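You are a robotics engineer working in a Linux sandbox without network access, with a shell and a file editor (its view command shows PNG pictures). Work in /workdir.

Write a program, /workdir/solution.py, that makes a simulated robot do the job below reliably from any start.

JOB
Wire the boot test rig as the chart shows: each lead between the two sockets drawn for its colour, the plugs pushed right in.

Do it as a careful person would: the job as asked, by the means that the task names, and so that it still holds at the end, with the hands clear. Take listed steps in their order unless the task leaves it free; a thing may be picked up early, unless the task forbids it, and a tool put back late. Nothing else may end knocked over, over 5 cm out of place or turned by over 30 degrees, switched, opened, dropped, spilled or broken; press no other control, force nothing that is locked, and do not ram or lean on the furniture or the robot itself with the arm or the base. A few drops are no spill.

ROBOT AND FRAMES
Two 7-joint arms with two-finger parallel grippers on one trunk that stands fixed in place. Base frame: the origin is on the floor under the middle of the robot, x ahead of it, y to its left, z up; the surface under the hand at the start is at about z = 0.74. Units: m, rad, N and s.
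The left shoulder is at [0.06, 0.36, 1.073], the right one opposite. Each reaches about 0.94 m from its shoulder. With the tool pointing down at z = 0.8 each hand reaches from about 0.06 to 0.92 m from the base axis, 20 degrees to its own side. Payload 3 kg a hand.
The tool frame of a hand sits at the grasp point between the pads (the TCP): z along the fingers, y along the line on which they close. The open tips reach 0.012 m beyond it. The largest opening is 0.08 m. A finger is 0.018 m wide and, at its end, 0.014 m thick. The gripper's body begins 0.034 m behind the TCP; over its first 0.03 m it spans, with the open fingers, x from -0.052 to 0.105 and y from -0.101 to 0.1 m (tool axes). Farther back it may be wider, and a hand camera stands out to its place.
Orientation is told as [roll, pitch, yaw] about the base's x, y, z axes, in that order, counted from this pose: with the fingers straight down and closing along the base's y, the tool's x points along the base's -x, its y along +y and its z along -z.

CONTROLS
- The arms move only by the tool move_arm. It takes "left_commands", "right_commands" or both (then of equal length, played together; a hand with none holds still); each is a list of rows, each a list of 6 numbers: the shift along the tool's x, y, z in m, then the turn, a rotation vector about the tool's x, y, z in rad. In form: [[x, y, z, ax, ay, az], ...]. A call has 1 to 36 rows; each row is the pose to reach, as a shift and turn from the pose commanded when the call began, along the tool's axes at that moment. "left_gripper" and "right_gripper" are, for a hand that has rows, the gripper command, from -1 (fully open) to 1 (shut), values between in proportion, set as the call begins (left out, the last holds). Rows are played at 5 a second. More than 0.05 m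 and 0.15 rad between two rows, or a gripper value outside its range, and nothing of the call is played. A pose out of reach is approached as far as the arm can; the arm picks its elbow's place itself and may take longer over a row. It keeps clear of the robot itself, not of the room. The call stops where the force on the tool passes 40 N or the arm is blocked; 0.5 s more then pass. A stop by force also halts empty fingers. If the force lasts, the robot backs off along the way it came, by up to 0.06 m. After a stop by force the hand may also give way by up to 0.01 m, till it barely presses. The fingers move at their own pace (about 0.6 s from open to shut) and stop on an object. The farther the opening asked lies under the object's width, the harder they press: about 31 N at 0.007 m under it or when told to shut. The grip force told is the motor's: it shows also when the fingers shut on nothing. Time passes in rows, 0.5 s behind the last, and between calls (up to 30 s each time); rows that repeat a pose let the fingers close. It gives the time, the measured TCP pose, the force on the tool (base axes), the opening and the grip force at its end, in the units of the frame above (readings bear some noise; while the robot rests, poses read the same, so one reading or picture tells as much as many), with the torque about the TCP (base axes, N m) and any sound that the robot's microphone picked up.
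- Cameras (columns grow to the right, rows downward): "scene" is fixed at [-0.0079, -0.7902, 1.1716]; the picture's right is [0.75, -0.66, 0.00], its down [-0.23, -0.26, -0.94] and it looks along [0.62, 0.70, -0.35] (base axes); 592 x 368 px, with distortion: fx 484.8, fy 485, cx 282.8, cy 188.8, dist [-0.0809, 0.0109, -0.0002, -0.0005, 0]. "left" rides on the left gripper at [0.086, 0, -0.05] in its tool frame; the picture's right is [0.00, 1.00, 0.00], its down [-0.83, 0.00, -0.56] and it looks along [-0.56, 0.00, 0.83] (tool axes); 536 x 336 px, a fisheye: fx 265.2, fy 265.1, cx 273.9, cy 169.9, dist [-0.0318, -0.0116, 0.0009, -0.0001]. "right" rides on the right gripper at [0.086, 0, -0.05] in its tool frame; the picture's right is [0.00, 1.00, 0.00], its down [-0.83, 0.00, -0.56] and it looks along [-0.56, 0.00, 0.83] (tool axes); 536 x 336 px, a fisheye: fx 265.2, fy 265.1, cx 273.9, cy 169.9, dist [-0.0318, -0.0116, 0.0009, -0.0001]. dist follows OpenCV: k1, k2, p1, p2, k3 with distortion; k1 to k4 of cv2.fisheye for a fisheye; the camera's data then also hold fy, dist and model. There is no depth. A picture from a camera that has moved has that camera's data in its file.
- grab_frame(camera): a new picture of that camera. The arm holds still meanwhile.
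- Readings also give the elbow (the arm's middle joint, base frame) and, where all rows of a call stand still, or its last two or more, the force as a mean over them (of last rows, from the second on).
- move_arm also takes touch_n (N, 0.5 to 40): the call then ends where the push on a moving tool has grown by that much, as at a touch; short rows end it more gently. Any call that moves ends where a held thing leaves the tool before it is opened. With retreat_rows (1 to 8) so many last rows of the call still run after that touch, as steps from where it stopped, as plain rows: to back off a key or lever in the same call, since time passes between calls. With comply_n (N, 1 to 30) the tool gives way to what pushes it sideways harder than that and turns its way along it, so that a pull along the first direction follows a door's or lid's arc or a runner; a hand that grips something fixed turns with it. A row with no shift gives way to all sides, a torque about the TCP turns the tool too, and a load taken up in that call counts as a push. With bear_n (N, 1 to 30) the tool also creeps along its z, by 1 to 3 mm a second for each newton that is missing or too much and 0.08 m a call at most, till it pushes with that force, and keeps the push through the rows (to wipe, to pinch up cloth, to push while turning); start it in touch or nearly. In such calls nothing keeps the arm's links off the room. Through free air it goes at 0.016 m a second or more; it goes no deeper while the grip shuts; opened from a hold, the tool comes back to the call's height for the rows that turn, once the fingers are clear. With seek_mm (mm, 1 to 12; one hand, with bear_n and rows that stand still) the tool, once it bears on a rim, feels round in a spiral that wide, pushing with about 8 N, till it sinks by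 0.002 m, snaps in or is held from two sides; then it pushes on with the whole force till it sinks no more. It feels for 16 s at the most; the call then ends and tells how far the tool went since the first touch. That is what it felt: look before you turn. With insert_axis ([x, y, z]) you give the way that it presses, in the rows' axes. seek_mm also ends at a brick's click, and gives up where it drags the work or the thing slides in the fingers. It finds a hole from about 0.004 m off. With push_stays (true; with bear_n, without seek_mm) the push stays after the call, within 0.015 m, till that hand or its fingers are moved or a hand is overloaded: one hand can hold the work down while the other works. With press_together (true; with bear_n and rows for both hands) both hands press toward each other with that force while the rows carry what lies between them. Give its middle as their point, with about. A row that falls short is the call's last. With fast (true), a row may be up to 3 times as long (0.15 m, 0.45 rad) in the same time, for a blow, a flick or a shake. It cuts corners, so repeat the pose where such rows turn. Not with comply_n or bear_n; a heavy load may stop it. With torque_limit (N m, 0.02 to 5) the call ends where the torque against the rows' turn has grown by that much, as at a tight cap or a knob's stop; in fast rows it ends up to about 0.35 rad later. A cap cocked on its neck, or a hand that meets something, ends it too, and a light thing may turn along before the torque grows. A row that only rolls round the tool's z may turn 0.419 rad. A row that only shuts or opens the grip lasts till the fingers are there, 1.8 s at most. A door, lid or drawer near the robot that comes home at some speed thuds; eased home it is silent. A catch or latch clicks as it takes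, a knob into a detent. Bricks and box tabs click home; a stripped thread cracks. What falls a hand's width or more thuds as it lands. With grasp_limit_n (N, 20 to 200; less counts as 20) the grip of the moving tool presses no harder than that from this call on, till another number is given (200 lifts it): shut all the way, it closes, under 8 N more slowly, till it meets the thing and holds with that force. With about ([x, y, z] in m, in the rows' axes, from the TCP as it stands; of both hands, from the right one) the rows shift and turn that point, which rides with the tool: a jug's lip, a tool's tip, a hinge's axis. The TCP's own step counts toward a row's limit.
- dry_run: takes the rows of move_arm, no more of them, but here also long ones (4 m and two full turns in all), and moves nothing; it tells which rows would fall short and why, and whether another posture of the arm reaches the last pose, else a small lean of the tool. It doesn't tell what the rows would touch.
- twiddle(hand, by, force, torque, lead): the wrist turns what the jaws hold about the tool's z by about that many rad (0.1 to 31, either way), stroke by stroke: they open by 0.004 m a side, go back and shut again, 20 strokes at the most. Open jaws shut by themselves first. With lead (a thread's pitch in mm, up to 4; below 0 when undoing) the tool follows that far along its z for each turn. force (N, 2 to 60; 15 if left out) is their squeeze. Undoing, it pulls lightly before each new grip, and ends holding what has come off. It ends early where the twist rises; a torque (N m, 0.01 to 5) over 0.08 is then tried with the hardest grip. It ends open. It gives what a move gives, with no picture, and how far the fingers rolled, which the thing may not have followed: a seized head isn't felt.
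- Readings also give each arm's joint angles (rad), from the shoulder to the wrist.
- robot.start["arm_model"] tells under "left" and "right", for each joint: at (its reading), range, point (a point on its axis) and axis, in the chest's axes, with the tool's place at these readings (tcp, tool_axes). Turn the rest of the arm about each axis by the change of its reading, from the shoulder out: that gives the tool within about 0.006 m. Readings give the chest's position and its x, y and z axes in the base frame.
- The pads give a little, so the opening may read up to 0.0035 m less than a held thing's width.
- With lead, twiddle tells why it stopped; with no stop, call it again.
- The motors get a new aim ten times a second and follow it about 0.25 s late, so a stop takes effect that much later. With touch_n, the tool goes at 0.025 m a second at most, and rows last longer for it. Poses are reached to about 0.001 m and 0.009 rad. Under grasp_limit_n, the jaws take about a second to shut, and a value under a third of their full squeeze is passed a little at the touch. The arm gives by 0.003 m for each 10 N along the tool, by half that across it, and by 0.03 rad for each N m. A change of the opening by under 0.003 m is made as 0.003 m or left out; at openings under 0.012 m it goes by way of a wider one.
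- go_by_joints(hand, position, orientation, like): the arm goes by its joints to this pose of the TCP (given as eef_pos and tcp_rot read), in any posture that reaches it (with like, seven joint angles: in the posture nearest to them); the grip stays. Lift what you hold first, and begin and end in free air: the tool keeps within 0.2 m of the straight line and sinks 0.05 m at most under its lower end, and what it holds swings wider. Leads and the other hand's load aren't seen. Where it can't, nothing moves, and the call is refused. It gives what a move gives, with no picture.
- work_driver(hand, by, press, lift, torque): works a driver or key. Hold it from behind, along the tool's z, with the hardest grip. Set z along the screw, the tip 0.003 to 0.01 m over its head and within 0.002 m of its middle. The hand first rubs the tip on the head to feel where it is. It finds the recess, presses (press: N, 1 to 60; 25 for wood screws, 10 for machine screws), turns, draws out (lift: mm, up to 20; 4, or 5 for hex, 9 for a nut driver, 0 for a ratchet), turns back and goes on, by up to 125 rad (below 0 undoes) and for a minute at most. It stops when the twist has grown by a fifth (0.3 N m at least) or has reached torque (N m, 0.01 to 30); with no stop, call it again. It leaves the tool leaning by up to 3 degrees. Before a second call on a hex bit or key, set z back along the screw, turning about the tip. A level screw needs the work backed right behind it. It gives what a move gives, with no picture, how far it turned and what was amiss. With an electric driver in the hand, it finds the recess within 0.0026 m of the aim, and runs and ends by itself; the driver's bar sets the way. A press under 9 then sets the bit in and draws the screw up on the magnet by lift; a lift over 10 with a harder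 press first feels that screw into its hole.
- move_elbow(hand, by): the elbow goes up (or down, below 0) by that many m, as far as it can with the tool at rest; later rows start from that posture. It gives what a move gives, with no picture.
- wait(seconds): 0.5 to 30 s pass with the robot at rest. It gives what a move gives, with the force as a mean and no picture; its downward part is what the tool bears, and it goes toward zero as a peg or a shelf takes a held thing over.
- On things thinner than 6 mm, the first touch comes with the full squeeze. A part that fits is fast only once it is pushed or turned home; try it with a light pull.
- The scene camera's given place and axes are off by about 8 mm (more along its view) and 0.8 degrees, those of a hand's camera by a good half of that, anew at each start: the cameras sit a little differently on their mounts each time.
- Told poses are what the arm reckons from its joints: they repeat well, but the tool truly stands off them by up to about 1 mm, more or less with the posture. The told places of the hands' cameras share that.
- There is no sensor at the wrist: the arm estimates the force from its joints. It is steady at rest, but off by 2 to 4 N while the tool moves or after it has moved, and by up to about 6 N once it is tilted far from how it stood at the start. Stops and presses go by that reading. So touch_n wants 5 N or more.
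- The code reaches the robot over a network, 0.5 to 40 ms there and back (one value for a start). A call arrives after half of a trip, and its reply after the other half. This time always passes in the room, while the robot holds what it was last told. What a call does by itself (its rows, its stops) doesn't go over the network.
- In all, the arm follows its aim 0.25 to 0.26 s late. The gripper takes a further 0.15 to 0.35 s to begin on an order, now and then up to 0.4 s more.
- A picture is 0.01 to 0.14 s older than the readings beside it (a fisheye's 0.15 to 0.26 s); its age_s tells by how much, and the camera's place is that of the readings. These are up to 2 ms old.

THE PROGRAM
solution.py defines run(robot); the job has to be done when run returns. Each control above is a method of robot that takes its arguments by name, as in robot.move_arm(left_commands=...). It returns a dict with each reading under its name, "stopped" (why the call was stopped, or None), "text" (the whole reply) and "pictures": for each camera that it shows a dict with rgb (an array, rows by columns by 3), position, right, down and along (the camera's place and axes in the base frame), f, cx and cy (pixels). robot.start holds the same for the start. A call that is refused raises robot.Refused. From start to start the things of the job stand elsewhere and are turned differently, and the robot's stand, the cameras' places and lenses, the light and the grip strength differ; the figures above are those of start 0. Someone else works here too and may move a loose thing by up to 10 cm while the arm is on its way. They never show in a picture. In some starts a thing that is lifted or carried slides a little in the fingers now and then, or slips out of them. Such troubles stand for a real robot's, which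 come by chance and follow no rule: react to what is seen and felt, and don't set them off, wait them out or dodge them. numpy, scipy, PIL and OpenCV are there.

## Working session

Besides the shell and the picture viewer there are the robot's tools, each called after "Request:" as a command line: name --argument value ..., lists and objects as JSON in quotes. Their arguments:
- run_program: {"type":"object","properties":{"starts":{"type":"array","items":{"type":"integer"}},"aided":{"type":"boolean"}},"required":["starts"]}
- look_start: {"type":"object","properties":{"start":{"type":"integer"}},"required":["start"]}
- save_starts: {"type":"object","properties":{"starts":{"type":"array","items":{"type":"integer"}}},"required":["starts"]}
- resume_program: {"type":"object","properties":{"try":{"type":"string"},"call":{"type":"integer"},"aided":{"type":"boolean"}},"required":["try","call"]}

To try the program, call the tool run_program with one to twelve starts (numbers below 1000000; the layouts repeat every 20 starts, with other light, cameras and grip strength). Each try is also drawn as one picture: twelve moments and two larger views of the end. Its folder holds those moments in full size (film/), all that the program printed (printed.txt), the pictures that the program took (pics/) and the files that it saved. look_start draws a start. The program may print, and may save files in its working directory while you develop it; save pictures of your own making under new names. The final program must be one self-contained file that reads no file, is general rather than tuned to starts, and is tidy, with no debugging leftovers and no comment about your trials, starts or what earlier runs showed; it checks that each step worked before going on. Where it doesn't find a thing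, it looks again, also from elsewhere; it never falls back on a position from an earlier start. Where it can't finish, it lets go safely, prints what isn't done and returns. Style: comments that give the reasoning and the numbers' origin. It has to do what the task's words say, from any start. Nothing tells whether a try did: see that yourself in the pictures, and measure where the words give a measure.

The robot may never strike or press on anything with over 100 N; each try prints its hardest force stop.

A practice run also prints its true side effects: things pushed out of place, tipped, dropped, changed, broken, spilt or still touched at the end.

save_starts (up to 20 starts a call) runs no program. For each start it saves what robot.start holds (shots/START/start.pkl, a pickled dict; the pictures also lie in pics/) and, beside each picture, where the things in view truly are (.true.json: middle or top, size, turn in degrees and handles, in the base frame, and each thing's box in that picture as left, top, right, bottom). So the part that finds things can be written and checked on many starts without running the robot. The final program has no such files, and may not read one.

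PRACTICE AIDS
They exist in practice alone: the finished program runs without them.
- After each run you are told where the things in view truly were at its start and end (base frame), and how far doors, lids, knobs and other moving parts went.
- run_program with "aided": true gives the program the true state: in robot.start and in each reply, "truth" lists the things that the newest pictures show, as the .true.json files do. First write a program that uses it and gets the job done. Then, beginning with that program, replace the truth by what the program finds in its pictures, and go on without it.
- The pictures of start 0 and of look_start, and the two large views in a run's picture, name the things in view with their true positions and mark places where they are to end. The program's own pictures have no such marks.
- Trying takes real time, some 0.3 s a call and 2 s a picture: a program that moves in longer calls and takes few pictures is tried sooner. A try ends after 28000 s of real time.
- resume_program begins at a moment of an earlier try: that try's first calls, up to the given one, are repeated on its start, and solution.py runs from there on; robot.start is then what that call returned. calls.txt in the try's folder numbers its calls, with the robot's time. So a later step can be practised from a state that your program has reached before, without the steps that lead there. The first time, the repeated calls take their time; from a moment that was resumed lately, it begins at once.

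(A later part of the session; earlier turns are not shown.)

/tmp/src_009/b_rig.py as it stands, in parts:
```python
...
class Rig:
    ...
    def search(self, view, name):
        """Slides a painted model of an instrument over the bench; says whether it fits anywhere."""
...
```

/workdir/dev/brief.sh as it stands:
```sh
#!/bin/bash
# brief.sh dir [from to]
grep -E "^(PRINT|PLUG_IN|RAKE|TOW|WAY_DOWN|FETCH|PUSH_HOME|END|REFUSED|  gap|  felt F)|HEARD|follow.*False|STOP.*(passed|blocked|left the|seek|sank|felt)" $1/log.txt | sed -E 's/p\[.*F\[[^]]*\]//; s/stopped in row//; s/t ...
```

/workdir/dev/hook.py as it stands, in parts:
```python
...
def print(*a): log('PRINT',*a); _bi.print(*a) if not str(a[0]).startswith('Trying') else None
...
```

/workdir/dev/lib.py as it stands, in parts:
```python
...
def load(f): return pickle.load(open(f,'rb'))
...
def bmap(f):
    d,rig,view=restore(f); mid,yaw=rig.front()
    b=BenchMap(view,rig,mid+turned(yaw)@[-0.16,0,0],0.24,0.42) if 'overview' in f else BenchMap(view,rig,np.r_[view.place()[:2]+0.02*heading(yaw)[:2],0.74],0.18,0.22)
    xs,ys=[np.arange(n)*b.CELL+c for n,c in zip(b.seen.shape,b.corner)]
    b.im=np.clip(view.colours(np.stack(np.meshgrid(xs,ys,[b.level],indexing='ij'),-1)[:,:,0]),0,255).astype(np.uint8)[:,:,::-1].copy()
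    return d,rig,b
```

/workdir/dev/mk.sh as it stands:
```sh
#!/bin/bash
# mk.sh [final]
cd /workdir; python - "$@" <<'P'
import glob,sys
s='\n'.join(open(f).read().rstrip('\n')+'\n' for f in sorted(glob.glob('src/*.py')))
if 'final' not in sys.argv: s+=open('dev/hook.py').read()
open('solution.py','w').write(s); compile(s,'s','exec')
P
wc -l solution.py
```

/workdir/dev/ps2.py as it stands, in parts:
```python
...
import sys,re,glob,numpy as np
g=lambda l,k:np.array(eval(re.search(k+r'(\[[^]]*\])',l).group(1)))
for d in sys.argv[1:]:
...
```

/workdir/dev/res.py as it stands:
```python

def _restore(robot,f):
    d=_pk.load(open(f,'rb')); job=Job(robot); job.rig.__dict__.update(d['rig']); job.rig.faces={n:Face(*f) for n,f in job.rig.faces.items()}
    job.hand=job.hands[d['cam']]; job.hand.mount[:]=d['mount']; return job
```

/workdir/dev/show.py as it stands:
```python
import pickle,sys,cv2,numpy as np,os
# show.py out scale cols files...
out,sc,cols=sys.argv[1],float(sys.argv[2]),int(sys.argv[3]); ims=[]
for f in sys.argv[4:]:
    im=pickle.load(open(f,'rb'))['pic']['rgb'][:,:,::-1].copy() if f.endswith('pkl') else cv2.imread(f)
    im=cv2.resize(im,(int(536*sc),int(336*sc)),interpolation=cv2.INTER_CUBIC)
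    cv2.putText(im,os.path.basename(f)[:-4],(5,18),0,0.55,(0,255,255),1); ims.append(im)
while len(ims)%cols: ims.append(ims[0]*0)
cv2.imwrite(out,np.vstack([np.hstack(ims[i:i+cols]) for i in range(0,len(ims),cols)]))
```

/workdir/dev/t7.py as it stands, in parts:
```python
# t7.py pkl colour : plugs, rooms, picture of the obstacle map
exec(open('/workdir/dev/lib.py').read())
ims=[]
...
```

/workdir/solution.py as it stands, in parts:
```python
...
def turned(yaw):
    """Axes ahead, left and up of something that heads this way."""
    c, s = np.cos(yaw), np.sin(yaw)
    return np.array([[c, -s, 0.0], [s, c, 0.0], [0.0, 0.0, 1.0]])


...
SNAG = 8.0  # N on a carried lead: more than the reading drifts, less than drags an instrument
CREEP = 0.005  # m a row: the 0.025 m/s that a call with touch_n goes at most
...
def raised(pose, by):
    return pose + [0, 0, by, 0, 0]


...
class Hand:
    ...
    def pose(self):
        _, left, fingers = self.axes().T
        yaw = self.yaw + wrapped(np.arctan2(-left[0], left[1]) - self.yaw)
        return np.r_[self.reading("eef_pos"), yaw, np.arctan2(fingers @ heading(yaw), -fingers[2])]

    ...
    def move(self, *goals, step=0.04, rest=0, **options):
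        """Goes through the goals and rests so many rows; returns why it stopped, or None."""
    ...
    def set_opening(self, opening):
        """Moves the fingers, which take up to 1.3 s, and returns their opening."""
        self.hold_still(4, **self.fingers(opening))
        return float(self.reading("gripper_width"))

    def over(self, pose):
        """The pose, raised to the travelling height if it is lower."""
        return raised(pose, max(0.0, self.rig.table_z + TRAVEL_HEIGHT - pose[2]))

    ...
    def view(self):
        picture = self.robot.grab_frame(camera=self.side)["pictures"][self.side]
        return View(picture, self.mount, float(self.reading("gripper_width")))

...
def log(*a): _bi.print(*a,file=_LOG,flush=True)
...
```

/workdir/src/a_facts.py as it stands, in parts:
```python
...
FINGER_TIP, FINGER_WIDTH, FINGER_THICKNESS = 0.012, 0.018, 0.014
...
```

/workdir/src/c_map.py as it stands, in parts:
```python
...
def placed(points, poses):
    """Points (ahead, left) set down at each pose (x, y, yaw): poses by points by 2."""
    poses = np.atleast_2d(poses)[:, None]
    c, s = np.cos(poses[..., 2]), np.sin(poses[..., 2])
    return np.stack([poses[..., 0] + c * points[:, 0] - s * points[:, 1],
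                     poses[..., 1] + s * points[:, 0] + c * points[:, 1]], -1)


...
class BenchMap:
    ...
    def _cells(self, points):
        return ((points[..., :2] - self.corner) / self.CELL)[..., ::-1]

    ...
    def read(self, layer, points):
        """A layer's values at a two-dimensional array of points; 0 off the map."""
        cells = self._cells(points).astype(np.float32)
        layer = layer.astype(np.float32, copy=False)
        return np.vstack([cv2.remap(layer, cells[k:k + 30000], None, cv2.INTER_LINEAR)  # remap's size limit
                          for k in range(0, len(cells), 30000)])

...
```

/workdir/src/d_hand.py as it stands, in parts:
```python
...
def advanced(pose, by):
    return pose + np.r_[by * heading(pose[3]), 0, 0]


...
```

Request:
run_program --starts '[4,6,7,9]' --aided true

```text
start 4: the program ran to its end; ended at 1130 s after 640 calls; force stops 0; side effects: none; picture: runs/016_start4/film.png
truly, at the start (base frame, m): black lead middle [0.52, 0.312, 0.743]; black test plug middle [0.461, 0.151, 0.746], turned -12.0 degrees; black test plug middle [0.507, 0.141, 0.746], turned -12.0 degrees; red lead middle [0.527, -0.15, 0.743]; red test plug middle [0.481, -0.044, 0.746], turned 33.0 degrees; red test plug middle [0.521, -0.017, 0.746], turned 33.0 degrees; yellow lead middle [0.407, 0.164, 0.743]; yellow test plug middle [0.39, 0.035, 0.746], turned 3.0 degrees; yellow test plug middle [0.438, 0.038, 0.746], turned 3.0 degrees; white lead middle [0.428, -0.232, 0.742]; white data plug middle [0.358, -0.079, 0.744], turned 16.0 degrees; white data plug middle [0.404, -0.066, 0.744], turned 16.0 degrees; bench supply middle [0.666, 0.14, 0.787], turned -88.0 degrees; boot dock middle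 [0.632, -0.225, 0.774], turned -108.0 degrees; ammeter middle [0.65, -0.046, 0.782], turned -96.0 degrees; wiring chart middle [0.888, -0.08, 0.917], turned -102.0 degrees
truly, at the end (base frame, m): black lead middle [0.464, -0.012, 0.756]; black test plug middle [0.614, 0.168, 0.774], turned -94.0 degrees; black test plug middle [0.573, -0.218, 0.774], turned -102.0 degrees; red lead middle [0.49, 0.084, 0.756]; red test plug middle [0.608, 0.093, 0.774], turned -94.0 degrees; red test plug middle [0.603, -0.003, 0.774], turned -97.0 degrees; yellow lead middle [0.476, -0.08, 0.758]; yellow test plug middle [0.583, -0.177, 0.774], turned 78.0 degrees; yellow test plug middle [0.599, -0.045, 0.774], turned 83.0 degrees; white lead middle [0.473, -0.014, 0.757]; white data plug middle [0.611, 0.205, 0.773], turned -89.0 degrees; white data plug middle [0.56, -0.26, 0.774], turned -105.0 degrees
All eight plugs are home.

start 6: the program ran to its end; ended at 968 s after 540 calls; force stops 0; side effects: none; picture: runs/016_start6/film.png
truly, at the start (base frame, m): black lead middle [0.441, 0.231, 0.743]; black test plug middle [0.508, 0.084, 0.746], turned 28.0 degrees; black test plug middle [0.556, 0.092, 0.746], turned 33.0 degrees; red lead middle [0.5, -0.217, 0.743]; red test plug middle [0.489, -0.087, 0.746], turned -6.0 degrees; red test plug middle [0.537, -0.092, 0.746], turned -6.0 degrees; yellow lead middle [0.394, 0.208, 0.744]; yellow test plug middle [0.361, 0.086, 0.746], turned 0.0 degrees; yellow test plug middle [0.408, 0.076, 0.746], turned -1.0 degrees; white lead middle [0.405, -0.36, 0.742]; white data plug middle [0.372, -0.195, 0.744], turned 3.0 degrees; white data plug middle [0.42, -0.193, 0.744], turned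 3.0 degrees; boot dock middle [0.661, -0.236, 0.774], turned -98.0 degrees; bench supply middle [0.694, 0.103, 0.787], turned -87.0 degrees; ammeter middle [0.704, -0.067, 0.782], turned -87.0 degrees
truly, at the end (base frame, m): black lead middle [0.477, -0.049, 0.754]; black test plug middle [0.601, 0.115, 0.774], turned 94.0 degrees; black test plug middle [0.574, -0.224, 0.774], turned 83.0 degrees; red lead middle [0.567, -0.23, 0.757]; red test plug middle [0.531, -0.118, 0.746], turned 21.0 degrees; red test plug middle [0.569, -0.097, 0.746], turned 8.0 degrees; yellow lead middle [0.475, -0.105, 0.756]; yellow test plug middle [0.578, -0.182, 0.774], turned 83.0 degrees; yellow test plug middle [0.613, -0.072, 0.774], turned 93.0 degrees; white lead middle [0.454, -0.053, 0.753]; white data plug middle [0.594, 0.152, 0.775], turned -85.0 degrees; white data plug middle [0.564, -0.267, 0.774], turned -101.0 degrees
Not done: red into supply +, red into ammeter A

start 7: the program ran to its end; ended at 907 s after 500 calls; force stops 0; side effects: none; picture: runs/016_start7/film.png
truly, at the start (base frame, m): black lead middle [0.594, 0.153, 0.743]; black test plug middle [0.586, -0.019, 0.746], turned 7.0 degrees; black test plug middle [0.635, -0.014, 0.746], turned 6.0 degrees; red lead middle [0.616, -0.259, 0.743]; red test plug middle [0.592, -0.135, 0.746], turned 7.0 degrees; red test plug middle [0.64, -0.129, 0.746], turned 7.0 degrees; yellow lead middle [0.559, 0.147, 0.745]; yellow test plug middle [0.474, 0.047, 0.746], turned -30.0 degrees; yellow test plug middle [0.514, 0.027, 0.746], turned -30.0 degrees; white lead middle [0.49, -0.316, 0.742]; white data plug middle [0.475, -0.149, 0.744], turned -3.0 degrees;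 white data plug middle [0.523, -0.151, 0.744], turned -3.0 degrees; boot dock middle [0.741, -0.288, 0.774], turned -99.0 degrees; bench supply middle [0.783, 0.043, 0.787], turned -95.0 degrees; ammeter middle [0.796, -0.124, 0.782], turned -93.0 degrees
truly, at the end (base frame, m): black lead middle [0.601, -0.108, 0.76]; black test plug middle [0.707, 0.067, 0.774], turned 86.0 degrees; black test plug middle [0.697, -0.29, 0.774], turned 87.0 degrees; red lead middle [0.58, -0.035, 0.753]; red test plug middle [0.701, -0.009, 0.774], turned -95.0 degrees; red test plug middle [0.708, -0.077, 0.774], turned -93.0 degrees; yellow lead middle [0.603, -0.151, 0.761]; yellow test plug middle [0.7, -0.249, 0.774], turned 87.0 degrees; yellow test plug middle [0.705, -0.119, 0.774], turned 87.0 degrees; white lead middle [0.586, -0.105, 0.756]; white data plug middle [0.707, 0.105, 0.774], turned -94.0 degrees; white data plug middle [0.691, -0.334, 0.774], turned -95.0 degrees
All eight plugs are home.

start 9: the program ran to its end; ended at 1503 s after 746 calls; force stops 1, the hardest at 40 N; side effects: none; picture: runs/016_start9/film.png
truly, at the start (base frame, m): black lead middle [0.571, 0.272, 0.743]; black test plug middle [0.545, 0.102, 0.746], turned -1.0 degrees; black test plug middle [0.593, 0.101, 0.746], turned 0.0 degrees; red lead middle [0.503, -0.144, 0.747]; red test plug middle [0.538, -0.028, 0.747], turned -31.0 degrees; red test plug middle [0.584, -0.034, 0.746], turned -30.0 degrees; yellow lead middle [0.498, 0.098, 0.743]; yellow test plug middle [0.438, -0.017, 0.746], turned -17.0 degrees; yellow test plug middle [0.484, -0.031, 0.746], turned -17.0 degrees; white lead middle [0.536, -0.271, 0.742]; white data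 plug middle [0.448, -0.124, 0.744], turned 26.0 degrees; white data plug middle [0.485, -0.117, 0.744], turned 19.0 degrees; boot dock middle [0.771, -0.203, 0.774], turned -90.0 degrees; bench supply middle [0.75, 0.139, 0.787], turned -84.0 degrees; ammeter middle [0.762, -0.041, 0.782], turned -91.0 degrees
truly, at the end (base frame, m): black lead middle [0.533, -0.042, 0.752]; black test plug middle [0.659, 0.147, 0.774], turned -83.0 degrees; black test plug middle [0.682, -0.201, 0.774], turned -90.0 degrees; red lead middle [0.548, 0.03, 0.758]; red test plug middle [0.667, 0.071, 0.774], turned -83.0 degrees; red test plug middle [0.68, 0.006, 0.774], turned -93.0 degrees; yellow lead middle [0.511, -0.074, 0.758]; yellow test plug middle [0.68, -0.159, 0.774], turned 90.0 degrees; yellow test plug middle [0.545, -0.018, 0.747], turned -122.0 degrees; white lead middle [0.478, -0.025, 0.756]; white data plug middle [0.651, 0.184, 0.774], turned -82.0 degrees; white data plug middle [0.499, -0.171, 0.751], turned -3.0 degrees; ammeter middle [0.768, -0.041, 0.782], turned -93.0 degrees; bench supply middle [0.752, 0.138, 0.787], turned -83.0 degrees; boot dock middle [0.772, -0.203, 0.774], turned -90.0 degrees
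^^^^^^^^^^^^^^^^^^^^^^^^^^^^^^^^
RuntimeError: dev time cap
```

```bash
cd /workdir; for s in 6 9; do echo "== $s"; dev/brief.sh runs/016_start$s 1 90; done
```

```text
== 6

PRINT order red yellow black white
RAKE <red [0.489, -0.092] 85 s1.14 n50>  right 
PLUG_IN <red [0.472, -0.091] 93 s1.13 n50>  right (supply +)
! the red plug did not go into its socket
  #90 154.0 r n9 {'right_gripper': -1.0}  w0.0799 HEARD thud 
FETCH none
PLUG_IN <yellow [0.361, 0.089] -90 s1.14 n50>  left (dock +) +snap@228.2
PLUG_IN <yellow [0.548, -0.009] -8 s0.97 n25>  left (ammeter COM) +snap@285.6
RAKE <black [0.538, 0.053] 59 s1.18 n39>  left 
PLUG_IN <black [0.487, 0.061] 89 s1.18 n47>  left (supply -) +snap@374.6
TOW <black [0.554, 0.098] 9 s0.80 n26> body_pinches left 0.0120
! the left hand stopped:  24 (left hand): the force on the tool changed by as much as was asked; the
TOW <black [0.56, 0.096] 6 s0.81 n25> cable_pinches left 0.0040
PLUG_IN <black [0.486, 0.003] -36 s1.10 n28>  left (dock -) +snap@523.8
PLUG_IN <white [0.373, -0.195] 93 s1.14 n45>  right (supply USB)
! the white plug did not go into its socket
PLUG_IN <white [0.442, -0.209] -62 s1.13 n46>  right (dock USB)
  follow  dock -> False 0.33 dz 0.7 err 3.0 -0.6 1.2d
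  gap (dock USB) white -> 0.0025 true [4.1, -0.7, -1.0]
PUSH_HOME (dock USB) white 0.0035 +snap@701.3
PLUG_IN <white [0.516, -0.007] -2 s1.14 n24>  right (supply USB)
  felt False [-0.4 -0.1  5.8]
! the white plug did not go into its socket
PLUG_IN <white [0.449, 0.051] 15 s1.13 n29>  right (supply USB) +snap@879.7
FETCH none
FETCH none
PRINT Not done: red into supply +, red into ammeter A
END sim 968.2 calls 540 cpu 39
== 9

PRINT order black red white yellow
RAKE <black [0.593, 0.106] -91 s1.18 n44>  left 
TOW <black [0.54, 0.101] -101 s0.88 n47> body_pinches left 0.0120
! the left hand stopped:  24 (left hand): the force on the tool changed by as much as was asked; the
TOW <black [0.541, 0.101] -102 s0.86 n46> cable_pinches left 0.0040
PLUG_IN <black [0.59, 0.11] 11 s1.01 n24>  left (supply -) +snap@196.3
TOW <black [0.601, -0.005] -4 s0.91 n23> {'farthest': 0.07} left 0.0040
PLUG_IN <black [0.593, -0.115] -1 s1.00 n25>  left (dock -) +snap@288.4
PLUG_IN <red [0.537, -0.031] 59 s1.16 n50>  right (supply +) +snap@369.5
TOW <red [0.635, 0.017] 35 s1.15 n27> {'farthest': 0.07} right 0.0040
PLUG_IN <red [0.588, -0.079] -10 s0.95 n27>  right (ammeter A) +snap@468.3
PLUG_IN <white [0.447, -0.123] 115 s1.13 n49>  right (supply USB) +snap@530.8
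TOW <white [0.484, -0.116] 110 s1.11 n50> {'farthest': 0.07} right 0.0040
FETCH [0.573, -0.176] right 0.0040
! the fingers missed the lead, or caught another one too
FETCH [0.589, -0.212] right 0.0040
! the fingers missed the lead, or caught another one too
TOW <white [0.662, -0.171] 7 s0.81 n24> cable_pinches right 0.0040
PLUG_IN <white [0.566, -0.099] -10 s0.81 n24>  right (dock USB)
! the white plug is not held properly
TOW <white [0.565, -0.099] -9 s0.82 n25> body_pinches right 0.0160
PLUG_IN <white [0.574, -0.05] 14 s0.82 n24>  right (dock USB)
! the white plug is not held properly
TOW <white [0.574, -0.05] 15 s0.81 n24> {'farthest': 0.07} right 0.0040
! the fingers missed the lead, or caught another one too
TOW <white [0.573, -0.051] 11 s0.81 n24> {'farthest': 0.07} right 0.0040
! the fingers missed the lead, or caught another one too
TOW <yellow [0.447, -0.022] -109 s1.15 n50> body_pinches left 0.0120
TOW <yellow [0.495, -0.2] -98 s1.06 n13> body_pinches left 0.0120
TOW <yellow [0.57, -0.174] -33 s1.17 n34> body_pinches left 0.0120
TOW <yellow [0.566, -0.091] 13 s0.90 n24> body_pinches left 0.0120
! the left hand stopped:  24 (left hand): the force on the tool changed by as much as was asked; the
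PLUG_IN <yellow [0.569, -0.095] 8 s1.04 n24> 0.0 left (dock +)
  #488 989.6 l n4 {'left_gripper': 1.0}  w0.011  STOP 3 (left): LIMIT 40 N  +snap@1028.9
TOW <yellow [0.672, -0.131] 29 s0.95 n38> cable_pinches left 0.0040
! the fingers missed the lead, or caught another one too
TOW <yellow [0.67, -0.131] 28 s0.96 n37> {'room': 0.0} left 0.0040
FETCH none
TOW <white [0.64, -0.167] 22 s0.66 n33> {'room': 0.0} right 0.0040
! the fingers missed the lead, or caught another one too
TOW <white [0.639, -0.167] 21 s0.69 n34> cable_pinches right 0.0040
PLUG_IN <white [0.584, -0.102] 52 s0.91 n35>  right (dock USB)
! the white plug is not held properly
TOW <white [0.586, -0.104] 54 s0.97 n35> body_pinches right 0.0160
PLUG_IN <white [0.545, -0.073] 64 s0.91 n42>  right (dock USB)
! the white plug is not held properly
TOW <white [0.546, -0.075] 70 s0.92 n43> body_pinches right 0.0160
PLUG_IN <white [0.623, -0.085] 11 s0.81 n23>  right (dock USB)
! the white plug is not held properly
TOW <white [0.621, -0.085] 10 s0.82 n23> body_pinches right 0.0160
PLUG_IN <white [0.6, -0.039] 37 s0.82 n23>  right (dock USB)
! the white plug is not held properly
TOW <white [0.6, -0.042] 30 s0.82 n22> body_pinches right 0.0160
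END sim 1503.3 calls 747 cpu 61
```

```bash
cd /workdir && sed -n '/^PLUG_IN <red/,/^FETCH none/p' runs/016_start6/log.txt | cut -c1-150 | sed "s/'//g" | head -105
```

```text
PLUG_IN <red [0.472, -0.091] 93 s1.13 n50 err 1.5 0.9 z5.7 -0d t90> ((supply +) (ammeter A))  right (supply +)
TOUCH_DOWN [0.472, -0.097, 0.755, 1.621, 0.436] 0.0210
  #49 77.2 r n18 {right_gripper: 0.48} p[0.4727, -0.0965, 0.8758] r[0.0, -0.44, 1.62] F[-0.9, -0.6, -0.7] w0.0207  
  #50 82.5 r n24 {touch_n: 10.0} p[0.4727, -0.0965, 0.7587] r[0.0, -0.43, 1.62] F[-1.6, -1.8, 1.8] w0.0207  
  #51 84.1 r n9 {touch_n: 6.0} p[0.4729, -0.0965, 0.7549] r[0.0, -0.43, 1.61] F[-2.1, -1.6, 2.2] w0.0205  STOP 5 (right): touch
  #52 85.8 r n4 {right_gripper: 1.0} p[0.473, -0.0965, 0.7549] r[0.0, -0.43, 1.62] F[-1.8, -1.4, 1.8] w0.0106  
INSERT (supply +) red 0.0000
  #53 93.5 r n36 {touch_n: 8.0} p[0.4905, -0.0449, 0.8757] r[-0.0, -0.44, 1.01] F[-3.0, -1.9, -2.1] w0.0106  
  #54 97.9 r n19 {touch_n: 8.0} p[0.5169, 0.0349, 0.8761] r[0.01, -0.44, 0.05] F[-0.8, -0.4, -0.4] w0.0106  
  #55 PIC s018_right_insert
  inhand [ 0.6 -0.5 -0.4] 91
  follow  supply -> True 0.82 dz -0.5 err -1.9 -0.3 -0.5d
  #56 100.0 r n7  p[0.5535, 0.038, 0.8119] r[-0.01, -0.44, 0.06] F[0.3, -0.1, 1.2] w0.0106  
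  #57 PIC s019_right_insert
  inhand [ 1.  -0.6 -0.2] 91
  follow  supply -> True 0.87 dz 0.0 err -2.2 -0.3 -0.4d
  #58 102.3 r n7 {touch_n: 10.0} p[0.5681, 0.0394, 0.7835] r[0.0, -0.44, 0.05] F[-0.2, 0.4, 0.8] w0.0106  
FEEL_IN [0.599, 0.041, 0.783, 0.059, 0.436]
  #59 103.4 r n3 {touch_n: 10.0} p[0.5752, 0.0444, 0.7838] r[0.0, -0.44, 0.06] F[-0.4, -0.7, -1.0] w0.0106  
  #60 105.5 r n27 {touch_n: 6.0} p[0.5795, 0.0448, 0.7831] r[0.0, -0.44, 0.06] F[-0.6, 0.3, 0.0] w0.0106  STOP 8 (right): touch
  #61 106.8 r n4  p[0.5766, 0.0395, 0.7837] r[0.0, -0.44, 0.05] F[0.4, 0.0, -1.0] w0.0106  
  #62 109.4 r n26 {touch_n: 6.0} p[0.584, 0.0401, 0.7828] r[0.0, -0.44, 0.05] F[-1.2, -0.9, -1.3] w0.0106  STOP 10 (right): touch
  felt True [ 1.3 -0.1 -0.6]
PRESS (supply +) 0.0210
  #63 110.3 r n2  p[0.585, 0.0401, 0.7828] r[0.0, -0.44, 0.06] F[-6.0, -0.8, -0.1] w0.0106  
  #64 111.2 r n2  p[0.5865, 0.04, 0.7829] r[0.0, -0.43, 0.05] F[-7.3, -1.9, -0.2] w0.0106  
  #65 112.1 r n2  p[0.5878, 0.0401, 0.7829] r[0.0, -0.43, 0.05] F[-7.3, -1.2, -1.7] w0.0106  
  #66 113.1 r n2  p[0.59, 0.0404, 0.7827] r[0.0, -0.44, 0.05] F[-7.8, -1.4, 0.4] w0.0106  
  #67 114.0 r n2  p[0.5903, 0.0403, 0.7828] r[0.0, -0.43, 0.05] F[-10.7, -2.3, 0.7] w0.0106  
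  #68 114.9 r n2  p[0.5903, 0.0403, 0.7828] r[0.0, -0.43, 0.05] F[-10.7, -2.4, 0.8] w0.0106  
  #69 115.8 r n2  p[0.5907, 0.0402, 0.783] r[0.0, -0.43, 0.06] F[-12.4, -0.8, -0.8] w0.0106  
  #70 116.8 r n2  p[0.5908, 0.0401, 0.7833] r[0.0, -0.43, 0.06] F[-9.2, 0.8, -5.3] w0.0106  
  #71 117.7 r n2  p[0.5911, 0.0401, 0.7832] r[0.0, -0.43, 0.06] F[-12.8, -1.0, -1.3] w0.0106  
  #72 118.6 r n2  p[0.5913, 0.0403, 0.7831] r[0.0, -0.43, 0.05] F[-13.4, -3.3, 1.3] w0.0106  
  #73 119.5 r n2  p[0.5913, 0.0402, 0.783] r[0.0, -0.43, 0.06] F[-11.8, -1.3, 2.4] w0.0106  
  #74 120.5 r n2  p[0.5913, 0.0402, 0.7827] r[0.0, -0.44, 0.06] F[-12.4, -1.6, 4.2] w0.0106  
  #75 121.4 r n2  p[0.5913, 0.0402, 0.7828] r[0.0, -0.44, 0.06] F[-11.8, -1.0, 2.6] w0.0106  
  #76 122.3 r n2  p[0.5914, 0.0401, 0.7829] r[0.0, -0.43, 0.06] F[-10.3, 0.0, -1.3] w0.0106  
  #77 123.2 r n2  p[0.5914, 0.0401, 0.783] r[0.0, -0.43, 0.06] F[-9.8, 0.3, -3.2] w0.0106  
  #78 124.2 r n2  p[0.5914, 0.0401, 0.7832] r[0.0, -0.42, 0.06] F[-11.8, -0.2, -4.4] w0.0106  
  #79 125.1 r n2  p[0.5914, 0.0401, 0.7831] r[0.0, -0.43, 0.06] F[-12.3, -0.4, -2.9] w0.0106  
  #80 126.0 r n2  p[0.5914, 0.0401, 0.783] r[0.0, -0.43, 0.06] F[-4.9, 0.4, -2.2] w0.0106  
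  press -> 0.0073 
  #81 128.3 r n9  p[0.5526, 0.0363, 0.7848] r[-0.0, -0.44, 0.06] F[0.9, 0.5, -1.5] w0.0106  
LAY_DOWN [0.484, 0.024, 0.755, 0.059, 0.436] 0.0210
  #82 135.4 r n33 {touch_n: 8.0} p[0.4844, 0.025, 0.8748] r[-0.0, -0.44, 0.06] F[1.9, 0.2, -1.5] w0.0106  
  #83 140.2 r n21 {touch_n: 8.0} p[0.4848, 0.0252, 0.7728] r[0.0, -0.44, 0.06] F[0.4, 0.1, 0.8] w0.0106  
  #84 142.7 r n10 {touch_n: 6.0} p[0.4843, 0.0239, 0.7586] r[0.0, -0.44, 0.06] F[0.3, 0.7, 2.1] w0.0106  
  #85 144.4 r n4 {right_gripper: 0.48} p[0.4843, 0.0239, 0.7586] r[0.0, -0.44, 0.06] F[0.3, 0.8, 2.3] w0.0207  
  #86 147.2 r n11 {touch_n: 8.0} p[0.4845, 0.0237, 0.8091] r[-0.0, -0.44, 0.06] F[-0.5, -0.4, -1.0] w0.0205  
  #87 148.2 r n2  p[0.4834, 0.0238, 0.8749] r[0.0, -0.44, 0.06] F[0.5, 0.2, -1.3] w0.0205  
PRINT Trying again: the red plug did not go into its socket
ADVANCE red
OVERVIEW
  #88 150.5 r n9 {right_gripper: -1.0} p[0.4523, -0.0646, 1.0265] r[0.0, 0.17, -0.01] F[-1.3, -0.1, 1.0] w0.0799  
  #89 PIC s020_right_overview
  follow  supply -> True 0.83 dz -0.8 err -0.6 0.2 -0.0d
  follow  ammeter -> True 0.90 dz -0.5 err -0.1 0.0 -0.1d
  follow  dock -> True 0.71 dz 1.6 err 0.9 -0.2 -0.0d
CLOSE_VIEW [0.556, -0.098, 0.74]
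  #90 154.0 r n9 {right_gripper: -1.0} p[0.5967, -0.099, 0.8908] r[0.0, 0.39, -0.02] F[-1.4, -0.2, 1.6] w0.0799 HEARD thud 
  #91 PIC s021_right_close_view
  no plug_in <red [0.57, -0.102] 96 s1.15 n33 err 1.6 0.8 z5.7 -0d t90>  clear 0.000 room 0.014
CLOSE_VIEW [0.56, -0.235, 0.74]
  #92 156.1 r n7 {right_gripper: -1.0} p[0.601, -0.2356, 0.8927] r[-0.0, 0.38, -0.0] F[-0.4, 1.0, 0.6] w0.0799  
  #93 PIC s022_right_close_view
  no rake <red [0.57, -0.102] 96 s1.15 n33 err 1.6 0.8 z5.7 -0d t90>  clear 0.000 room 0.014
  no tow <red [0.57, -0.102] 96 s1.15 n33 err 1.6 0.8 z5.7 -0d t90> {farthest: 0.07} clear 0.000 room 0.014
  no rake <red [0.57, -0.102] 96 s1.15 n33 err 1.6 0.8 z5.7 -0d t90>  clear 0.000 room 0.014
  no tow <red [0.57, -0.102] 96 s1.15 n33 err 1.6 0.8 z5.7 -0d t90> body_pinches clear 0.000 room 0.014
  no tow <red [0.57, -0.102] 96 s1.15 n33 err 1.6 0.8 z5.7 -0d t90> cable_pinches clear 0.000 room 0.014
  no plug_in <red [0.57, -0.102] 96 s1.15 n33 err 1.6 0.8 z5.7 -0d t90> 0.0 clear 0.000 room 0.014
  no tow <red [0.57, -0.102] 96 s1.15 n33 err 1.6 0.8 z5.7 -0d t90> {room: 0.0} clear 0.000 room 0.014
OVERVIEW
  #94 159.0 r n10 {right_gripper: -1.0} p[0.4536, -0.0633, 1.0261] r[0.0, 0.17, -0.01] F[-2.6, 1.1, 1.5] w0.0799  
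  #95 PIC s023_right_overview
  follow  supply -> True 0.84 dz -0.8 err -0.8 -0.2 -0.1d
  follow  ammeter -> True 0.91 dz -0.4 err -0.1 -0.2 -0.1d
  follow  dock -> True 0.84 dz 1.1 err 0.5 -0.3 -0.0d
FETCH none
```

```bash
cd /workdir && python dev/show.py v/a.png 1.2 2 runs/016_start6/s01[89]*.pkl runs/016_start6/s020*.pkl runs/016_start6/s023*.pkl; python - <<'E'
import pickle,glob
for k in (19,20,21):
    d=pickle.load(open(glob.glob(f'/workdir/runs/016_start6/s0{k}*.pkl')[0],'rb')); print([(t['name'],t['centre']) for t in d['truth'] if 'red' in t['name']])
E
ls runs/016_start6 runs/016_start6/pics | grep -v pkl | head -20
```

```text
[('red lead', [0.44, -0.013, 0.758]), ('red test plug', [0.564, 0.038, 0.803]), ('red test plug', [0.562, -0.08, 0.746])]
[('red lead', [0.419, -0.099, 0.881]), ('red test plug', [0.475, -0.101, 1.053]), ('red test plug', [0.556, -0.097, 0.748])]
[('red lead', [0.565, -0.232, 0.76]), ('red test plug', [0.526, -0.122, 0.747]), ('red test plug', [0.569, -0.097, 0.746])]
runs/016_start6:
calls.txt
film
film.png
log.txt
pics
printed.txt
solution.py

runs/016_start6/pics:
000_left.json
000_left.png
000_right.json
000_right.png
000_scene.json
000_scene.png
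005_left.json
005_left.png
007_left.json
007_left.png
```

View /workdir/v/a.png

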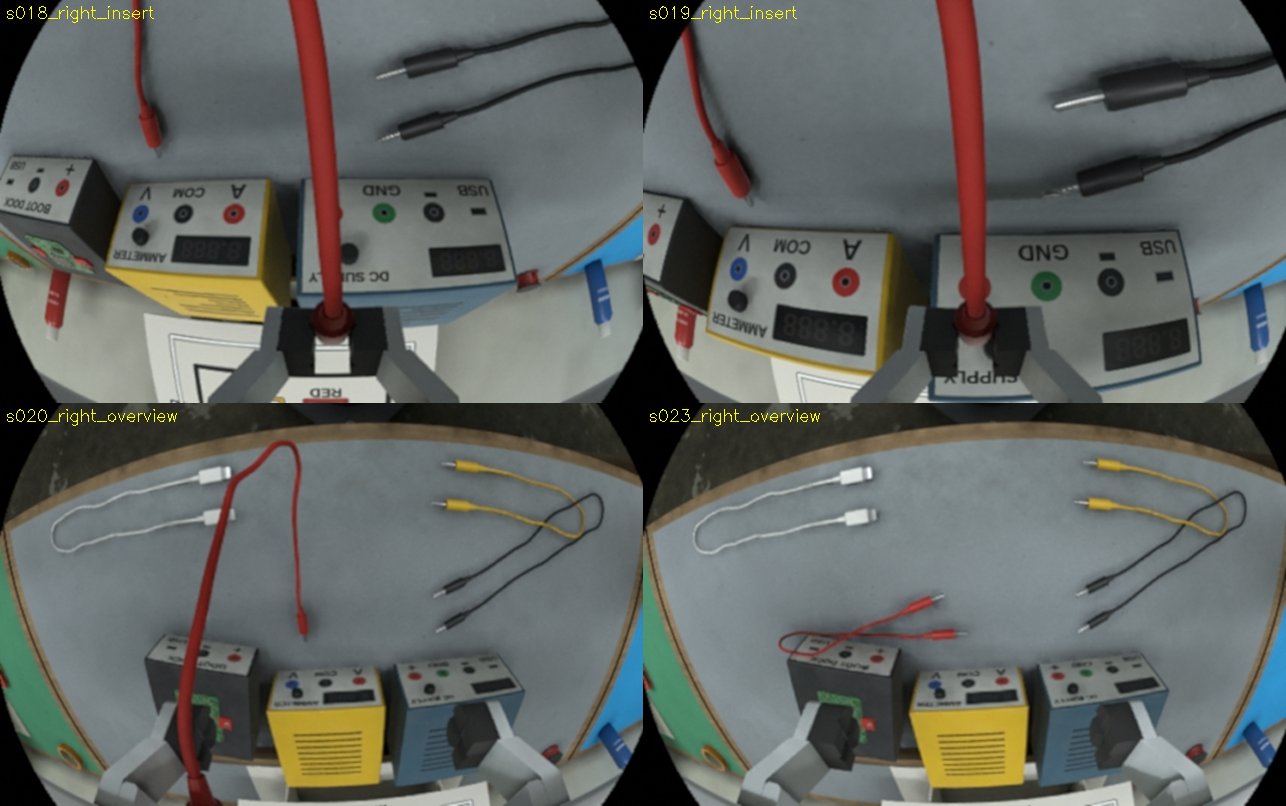

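```bash
cd /workdir && grep -c thud runs/0{08,09,16}_start*/log.txt | tr '\n' ' ' | sed 's/runs\///g; s/\/log.txt//g'; dev/mk.sh && cat dev/res.py >> solution.py && cat >> solution.py <<'E'
def _run(robot):
    job=_restore(robot,'/workdir/runs/016_start6/s019_right_insert.pkl'); h=job.hand
    def see():
        h.view(); p=h.pose(); log('T',[(np.round((t['centre']-p[:3])@turned(p[3])*1000).tolist(),t.get('tilt'),t.get('yaw')) for t in robot.truth if t['name']=='red test plug'][:1])
    see(); h.set_opening(0.021); see()
    for k in range(5): h.move(raised(h.pose(),0.01),step=CREEP,touch_n=SNAG); see()
    h.move(h.over(h.pose())); see()
E
```

```text
008_start0:0 008_start1:1 008_start2:0 008_start3:1 009_start0:0 009_start1:0 009_start3:0 009_start4:0 009_start5:0 009_start6:0 009_start7:1 009_start8:1 016_start4:0 016_start6:1 016_start7:0 016_start9:0 1610 solution.py
```

Request:
resume_program --try "016_start6" --call 84 --aided true

```text
start 6: the program ran to its end; ended at 151 s after 15 calls; force stops 0; side effects: red test lead a is still touched; red test lead is still touched; picture: runs/017_start6/film.png
truly, at the start (base frame, m): black lead middle [0.441, 0.231, 0.743]; black test plug middle [0.508, 0.084, 0.746], turned 28.0 degrees; black test plug middle [0.556, 0.092, 0.746], turned 33.0 degrees; red lead middle [0.5, -0.217, 0.743]; red test plug middle [0.489, -0.087, 0.746], turned -6.0 degrees; red test plug middle [0.537, -0.092, 0.746], turned -6.0 degrees; yellow lead middle [0.394, 0.208, 0.744]; yellow test plug middle [0.361, 0.086, 0.746], turned 0.0 degrees; yellow test plug middle [0.408, 0.076, 0.746], turned -1.0 degrees; white lead middle [0.405, -0.36, 0.742]; white data plug middle [0.372, -0.195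, 0.744], turned 3.0 degrees; white data plug middle [0.42, -0.193, 0.744], turned 3.0 degrees; boot dock middle [0.661, -0.236, 0.774], turned -98.0 degrees; bench supply middle [0.694, 0.103, 0.787], turned -87.0 degrees; ammeter middle [0.704, -0.067, 0.782], turned -87.0 degrees
truly, at the end (base frame, m): black lead middle [0.441, 0.231, 0.743]; black test plug middle [0.508, 0.084, 0.746], turned 28.0 degrees; black test plug middle [0.556, 0.092, 0.746], turned 33.0 degrees; red lead middle [0.425, -0.016, 0.786]; red test plug middle [0.502, 0.027, 0.888], turned -6.0 degrees; red test plug middle [0.555, -0.091, 0.746], turned 61.0 degrees; yellow lead middle [0.394, 0.208, 0.744]; yellow test plug middle [0.361, 0.086, 0.746], turned 0.0 degrees; yellow test plug middle [0.408, 0.076, 0.746], turned -1.0 degrees; white lead middle [0.405, -0.36, 0.742]; white data plug middle [0.372, -0.195, 0.744], turned 3.0 degrees; white data plug middle [0.42, -0.193, 0.744], turned 3.0 degrees; bench supply middle [0.694, 0.103, 0.787], turned -87.0 degrees; ammeter middle [0.704, -0.067, 0.782], turned -87.0 degrees; boot dock middle [0.661, -0.236, 0.774], turned -98.0 degrees; wiring chart middle [0.918, -0.006, 0.917], turned -87.0 degrees
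```

```bash
cd /workdir; grep "^T" runs/017_start6/log.txt; python dev/show.py v/a.png 0.8 3 runs/017_start6/s00[0-35]*.pkl runs/017_start6/s007*.pkl
```

```text
T [([11.0, 0.0, -10.0], 87, -86.0)]
T [([17.0, 6.0, -7.0], 67, 165.0)]
T [([17.0, 5.0, -7.0], 66, 167.0)]
T [([17.0, 5.0, -6.0], 68, 173.0)]
T [([17.0, 6.0, -6.0], 69, -177.0)]
T [([17.0, 7.0, -3.0], 73, -176.0)]
T [([17.0, 8.0, -0.0], 79, 174.0)]
T [([19.0, 3.0, 13.0], 106, -5.0)]
```

View /workdir/v/a.png

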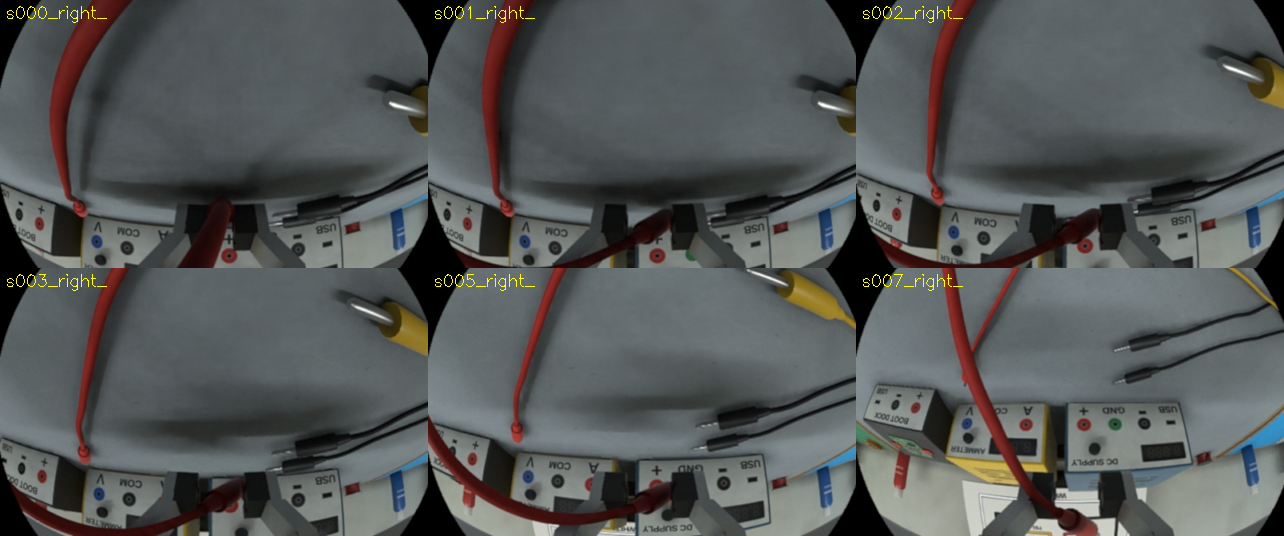

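```bash
cd /workdir && grep -B1 "not held properly\|missed the lead" runs/016_start9/log.txt | grep -o "w0\.[0-9]*" | tr '\n' ' '; echo; grep "^PLUG_IN <white\|^TOW.*body" runs/016_start[69]/log.txt | cut -c15-110; cat dev/tops.py; cat > dev/seq.py <<'E'
# seq.py out dir pattern [max] : the last close view before each log line that matches
exec(open('/workdir/dev/lib.py').read()); import re
out,pat=sys.argv[1],sys.argv[2]; ims=[]
for dr in sys.argv[4:]:
    L=open(dr+'/log.txt').read().split('\n')
    for i,l in enumerate(L):
        if re.search(pat,l):
            xy=np.array(eval(re.search(r'(\[[^]]*\])',l).group(1)))[:2]
            c=[(np.linalg.norm(np.array(eval(m[11:]))[:2]-xy),k) for k,m in enumerate(L[:i]) if m.startswith('CLOSE_VIEW')][-3:]; k=min(c[::-1],key=lambda c:round(c[0],2))[1]
            f=next(m.split()[-1] for m in L[k:] if 'PIC' in m); d,rig,b=bmap(f'{dr}/{f}.pkl')
            td=next((m for m in L[i:i+3] if m.startswith('TOUCH_DOWN')),None)
            im=cv2.resize(b.im,None,fx=2,fy=2,interpolation=cv2.INTER_CUBIC)
            if td:
                p=np.array(eval(td[11:td.index(']')+1])); o=float(td.split()[-1]); p=advanced(p,FINGER_TIP*np.sin(p[4]))
                for s in (1,-1): cv2.polylines(im,[np.rint(2*b._cells(placed(np.array([(-.009,s*o/2),(.009,s*o/2),(.009,s*(o/2+.014)),(-.009,s*(o/2+.014))]),(*p[:2],p[3]))[0])+.5).astype(np.int32)],True,(0,255,0),1)
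            c=2*b._cells(np.r_[xy,0]); t=cv2.getRectSubPix(im,(300,300),(float(c[0]),float(c[1])))[::-1,::-1].copy(); cv2.putText(t,dr.split('t')[-1]+' '+f[:4]+' '+l[:4],(4,16),0,0.5,(0,255,0),1); ims.append(t)
ims=ims[:int(sys.argv[3])]; n=min(5,len(ims)); ims+=[ims[0]*0]*(-len(ims)%n)
cv2.imwrite(out,np.vstack([np.hstack(ims[k:k+n]) for k in range(0,len(ims),n)]))
E
python dev/seq.py v/a.png '^TOW <black.*body|^PLUG_IN <white.*s0\.[89]|^TOW <yellow' 15 runs/016_start6 runs/016_start9
```

```text
w0.0 w0.0 w0.0085 w0.0085 w0.0 w0.0 w0.0 w0.0 w0.0085 w0.0085 w0.0085 w0.0085 
6/log.txt:TOW <black [0.554, 0.098] 9 s0.80 n26 err -0.4 0.7 z5.7 -0d t90> ((dock -)) body_pinch
6/log.txt:PLUG_IN <white [0.373, -0.195] 93 s1.14 n45 err 0.1 0.9 z3.7 -0d t90> ((supply USB) (d
6/log.txt:PLUG_IN <white [0.442, -0.209] -62 s1.13 n46 err -1.2 -0.2 z3.7 1d t90> ((dock USB) (s
6/log.txt:PLUG_IN <white [0.516, -0.007] -2 s1.14 n24 err -1.2 0.8 z4.7 0d t88> ((supply USB))  
6/log.txt:PLUG_IN <white [0.449, 0.051] 15 s1.13 n29 err -0.8 0.5 z3.7 -0d t90> ((supply USB))  
9/log.txt:TOW <black [0.54, 0.101] -101 s0.88 n47 err 0.7 0.5 z6.3 0d t90> ((supply -) (dock -))
9/log.txt:PLUG_IN <white [0.447, -0.123] 115 s1.13 n49 err -1.2 -0.2 z4.3 -1d t90> ((supply USB)
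9/log.txt:PLUG_IN <white [0.566, -0.099] -10 s0.81 n24 err -0.6 0.0 z12.3 90d t73> ((dock USB)) 
9/log.txt:TOW <white [0.565, -0.099] -9 s0.82 n25 err 0.1 -0.9 z12.3 89d t73> ((dock USB)) body_
9/log.txt:PLUG_IN <white [0.574, -0.05] 14 s0.82 n24 err -0.3 -0.5 z14.3 84d t69> ((dock USB))  
9/log.txt:TOW <yellow [0.447, -0.022] -109 s1.15 n50 err -0.1 0.6 z6.3 0d t90> ((dock +) (ammete
9/log.txt:TOW <yellow [0.495, -0.2] -98 s1.06 n13 err 1.2 -0.1 z6.3 -0d t90> ((dock +) (ammeter 
9/log.txt:TOW <yellow [0.57, -0.174] -33 s1.17 n34 err -1.0 -0.2 z17.3 -3d t99> ((dock +) (ammet
9/log.txt:TOW <yellow [0.566, -0.091] 13 s0.90 n24 err -0.6 -0.8 z7.3 3d t81> ((dock +) (ammeter
9/log.txt:PLUG_IN <white [0.584, -0.102] 52 s0.91 n35 err 0.1 -0.1 z13.3 -54d t71> ((dock USB)) 
9/log.txt:TOW <white [0.586, -0.104] 54 s0.97 n35 err 0.2 0.0 z12.3 -39d t75> ((dock USB)) body_
9/log.txt:PLUG_IN <white [0.545, -0.073] 64 s0.91 n42 err 0.0 -0.7 z13.3 -58d t72> ((dock USB)) 
9/log.txt:TOW <white [0.546, -0.075] 70 s0.92 n43 err 1.0 -1.1 z13.3 -53d t71> ((dock USB)) body
9/log.txt:PLUG_IN <white [0.623, -0.085] 11 s0.81 n23 err -1.9 0.3 z10.3 90d t81> ((dock USB))  
9/log.txt:TOW <white [0.621, -0.085] 10 s0.82 n23 err -0.4 -0.0 z10.3 89d t82> ((dock USB)) body
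9/log.txt:PLUG_IN <white [0.6, -0.039] 37 s0.82 n23 err -1.3 0.1 z10.3 -89d t82> ((dock USB))  r
9/log.txt:TOW <white [0.6, -0.042] 30 s0.82 n22 err -0.2 2.0 z10.3 83d t82> ((dock USB)) body_pi
import sys,glob,os; sys.path.insert(0,'dev')
from cam import *
ims=[]
for f in sys.argv[2:]:
    p=load(f)['pic']; o=p['position']*[1,1,0]+[0,0,0.746]
    im=rect(p,o,[0,-1,0],[-1,0,0],(-0.36,0.36),(-0.19,0.19),0.00135); cv2.putText(im,os.path.basename(f)[:-4],(5,15),0,0.5,(255,255,0),1); ims.append(im)
while len(ims)%3: ims.append(ims[0]*0)
cv2.imwrite(sys.argv[1],np.vstack([np.hstack(ims[i:i+3]) for i in range(0,len(ims),3)])[:,:,::-1])
```

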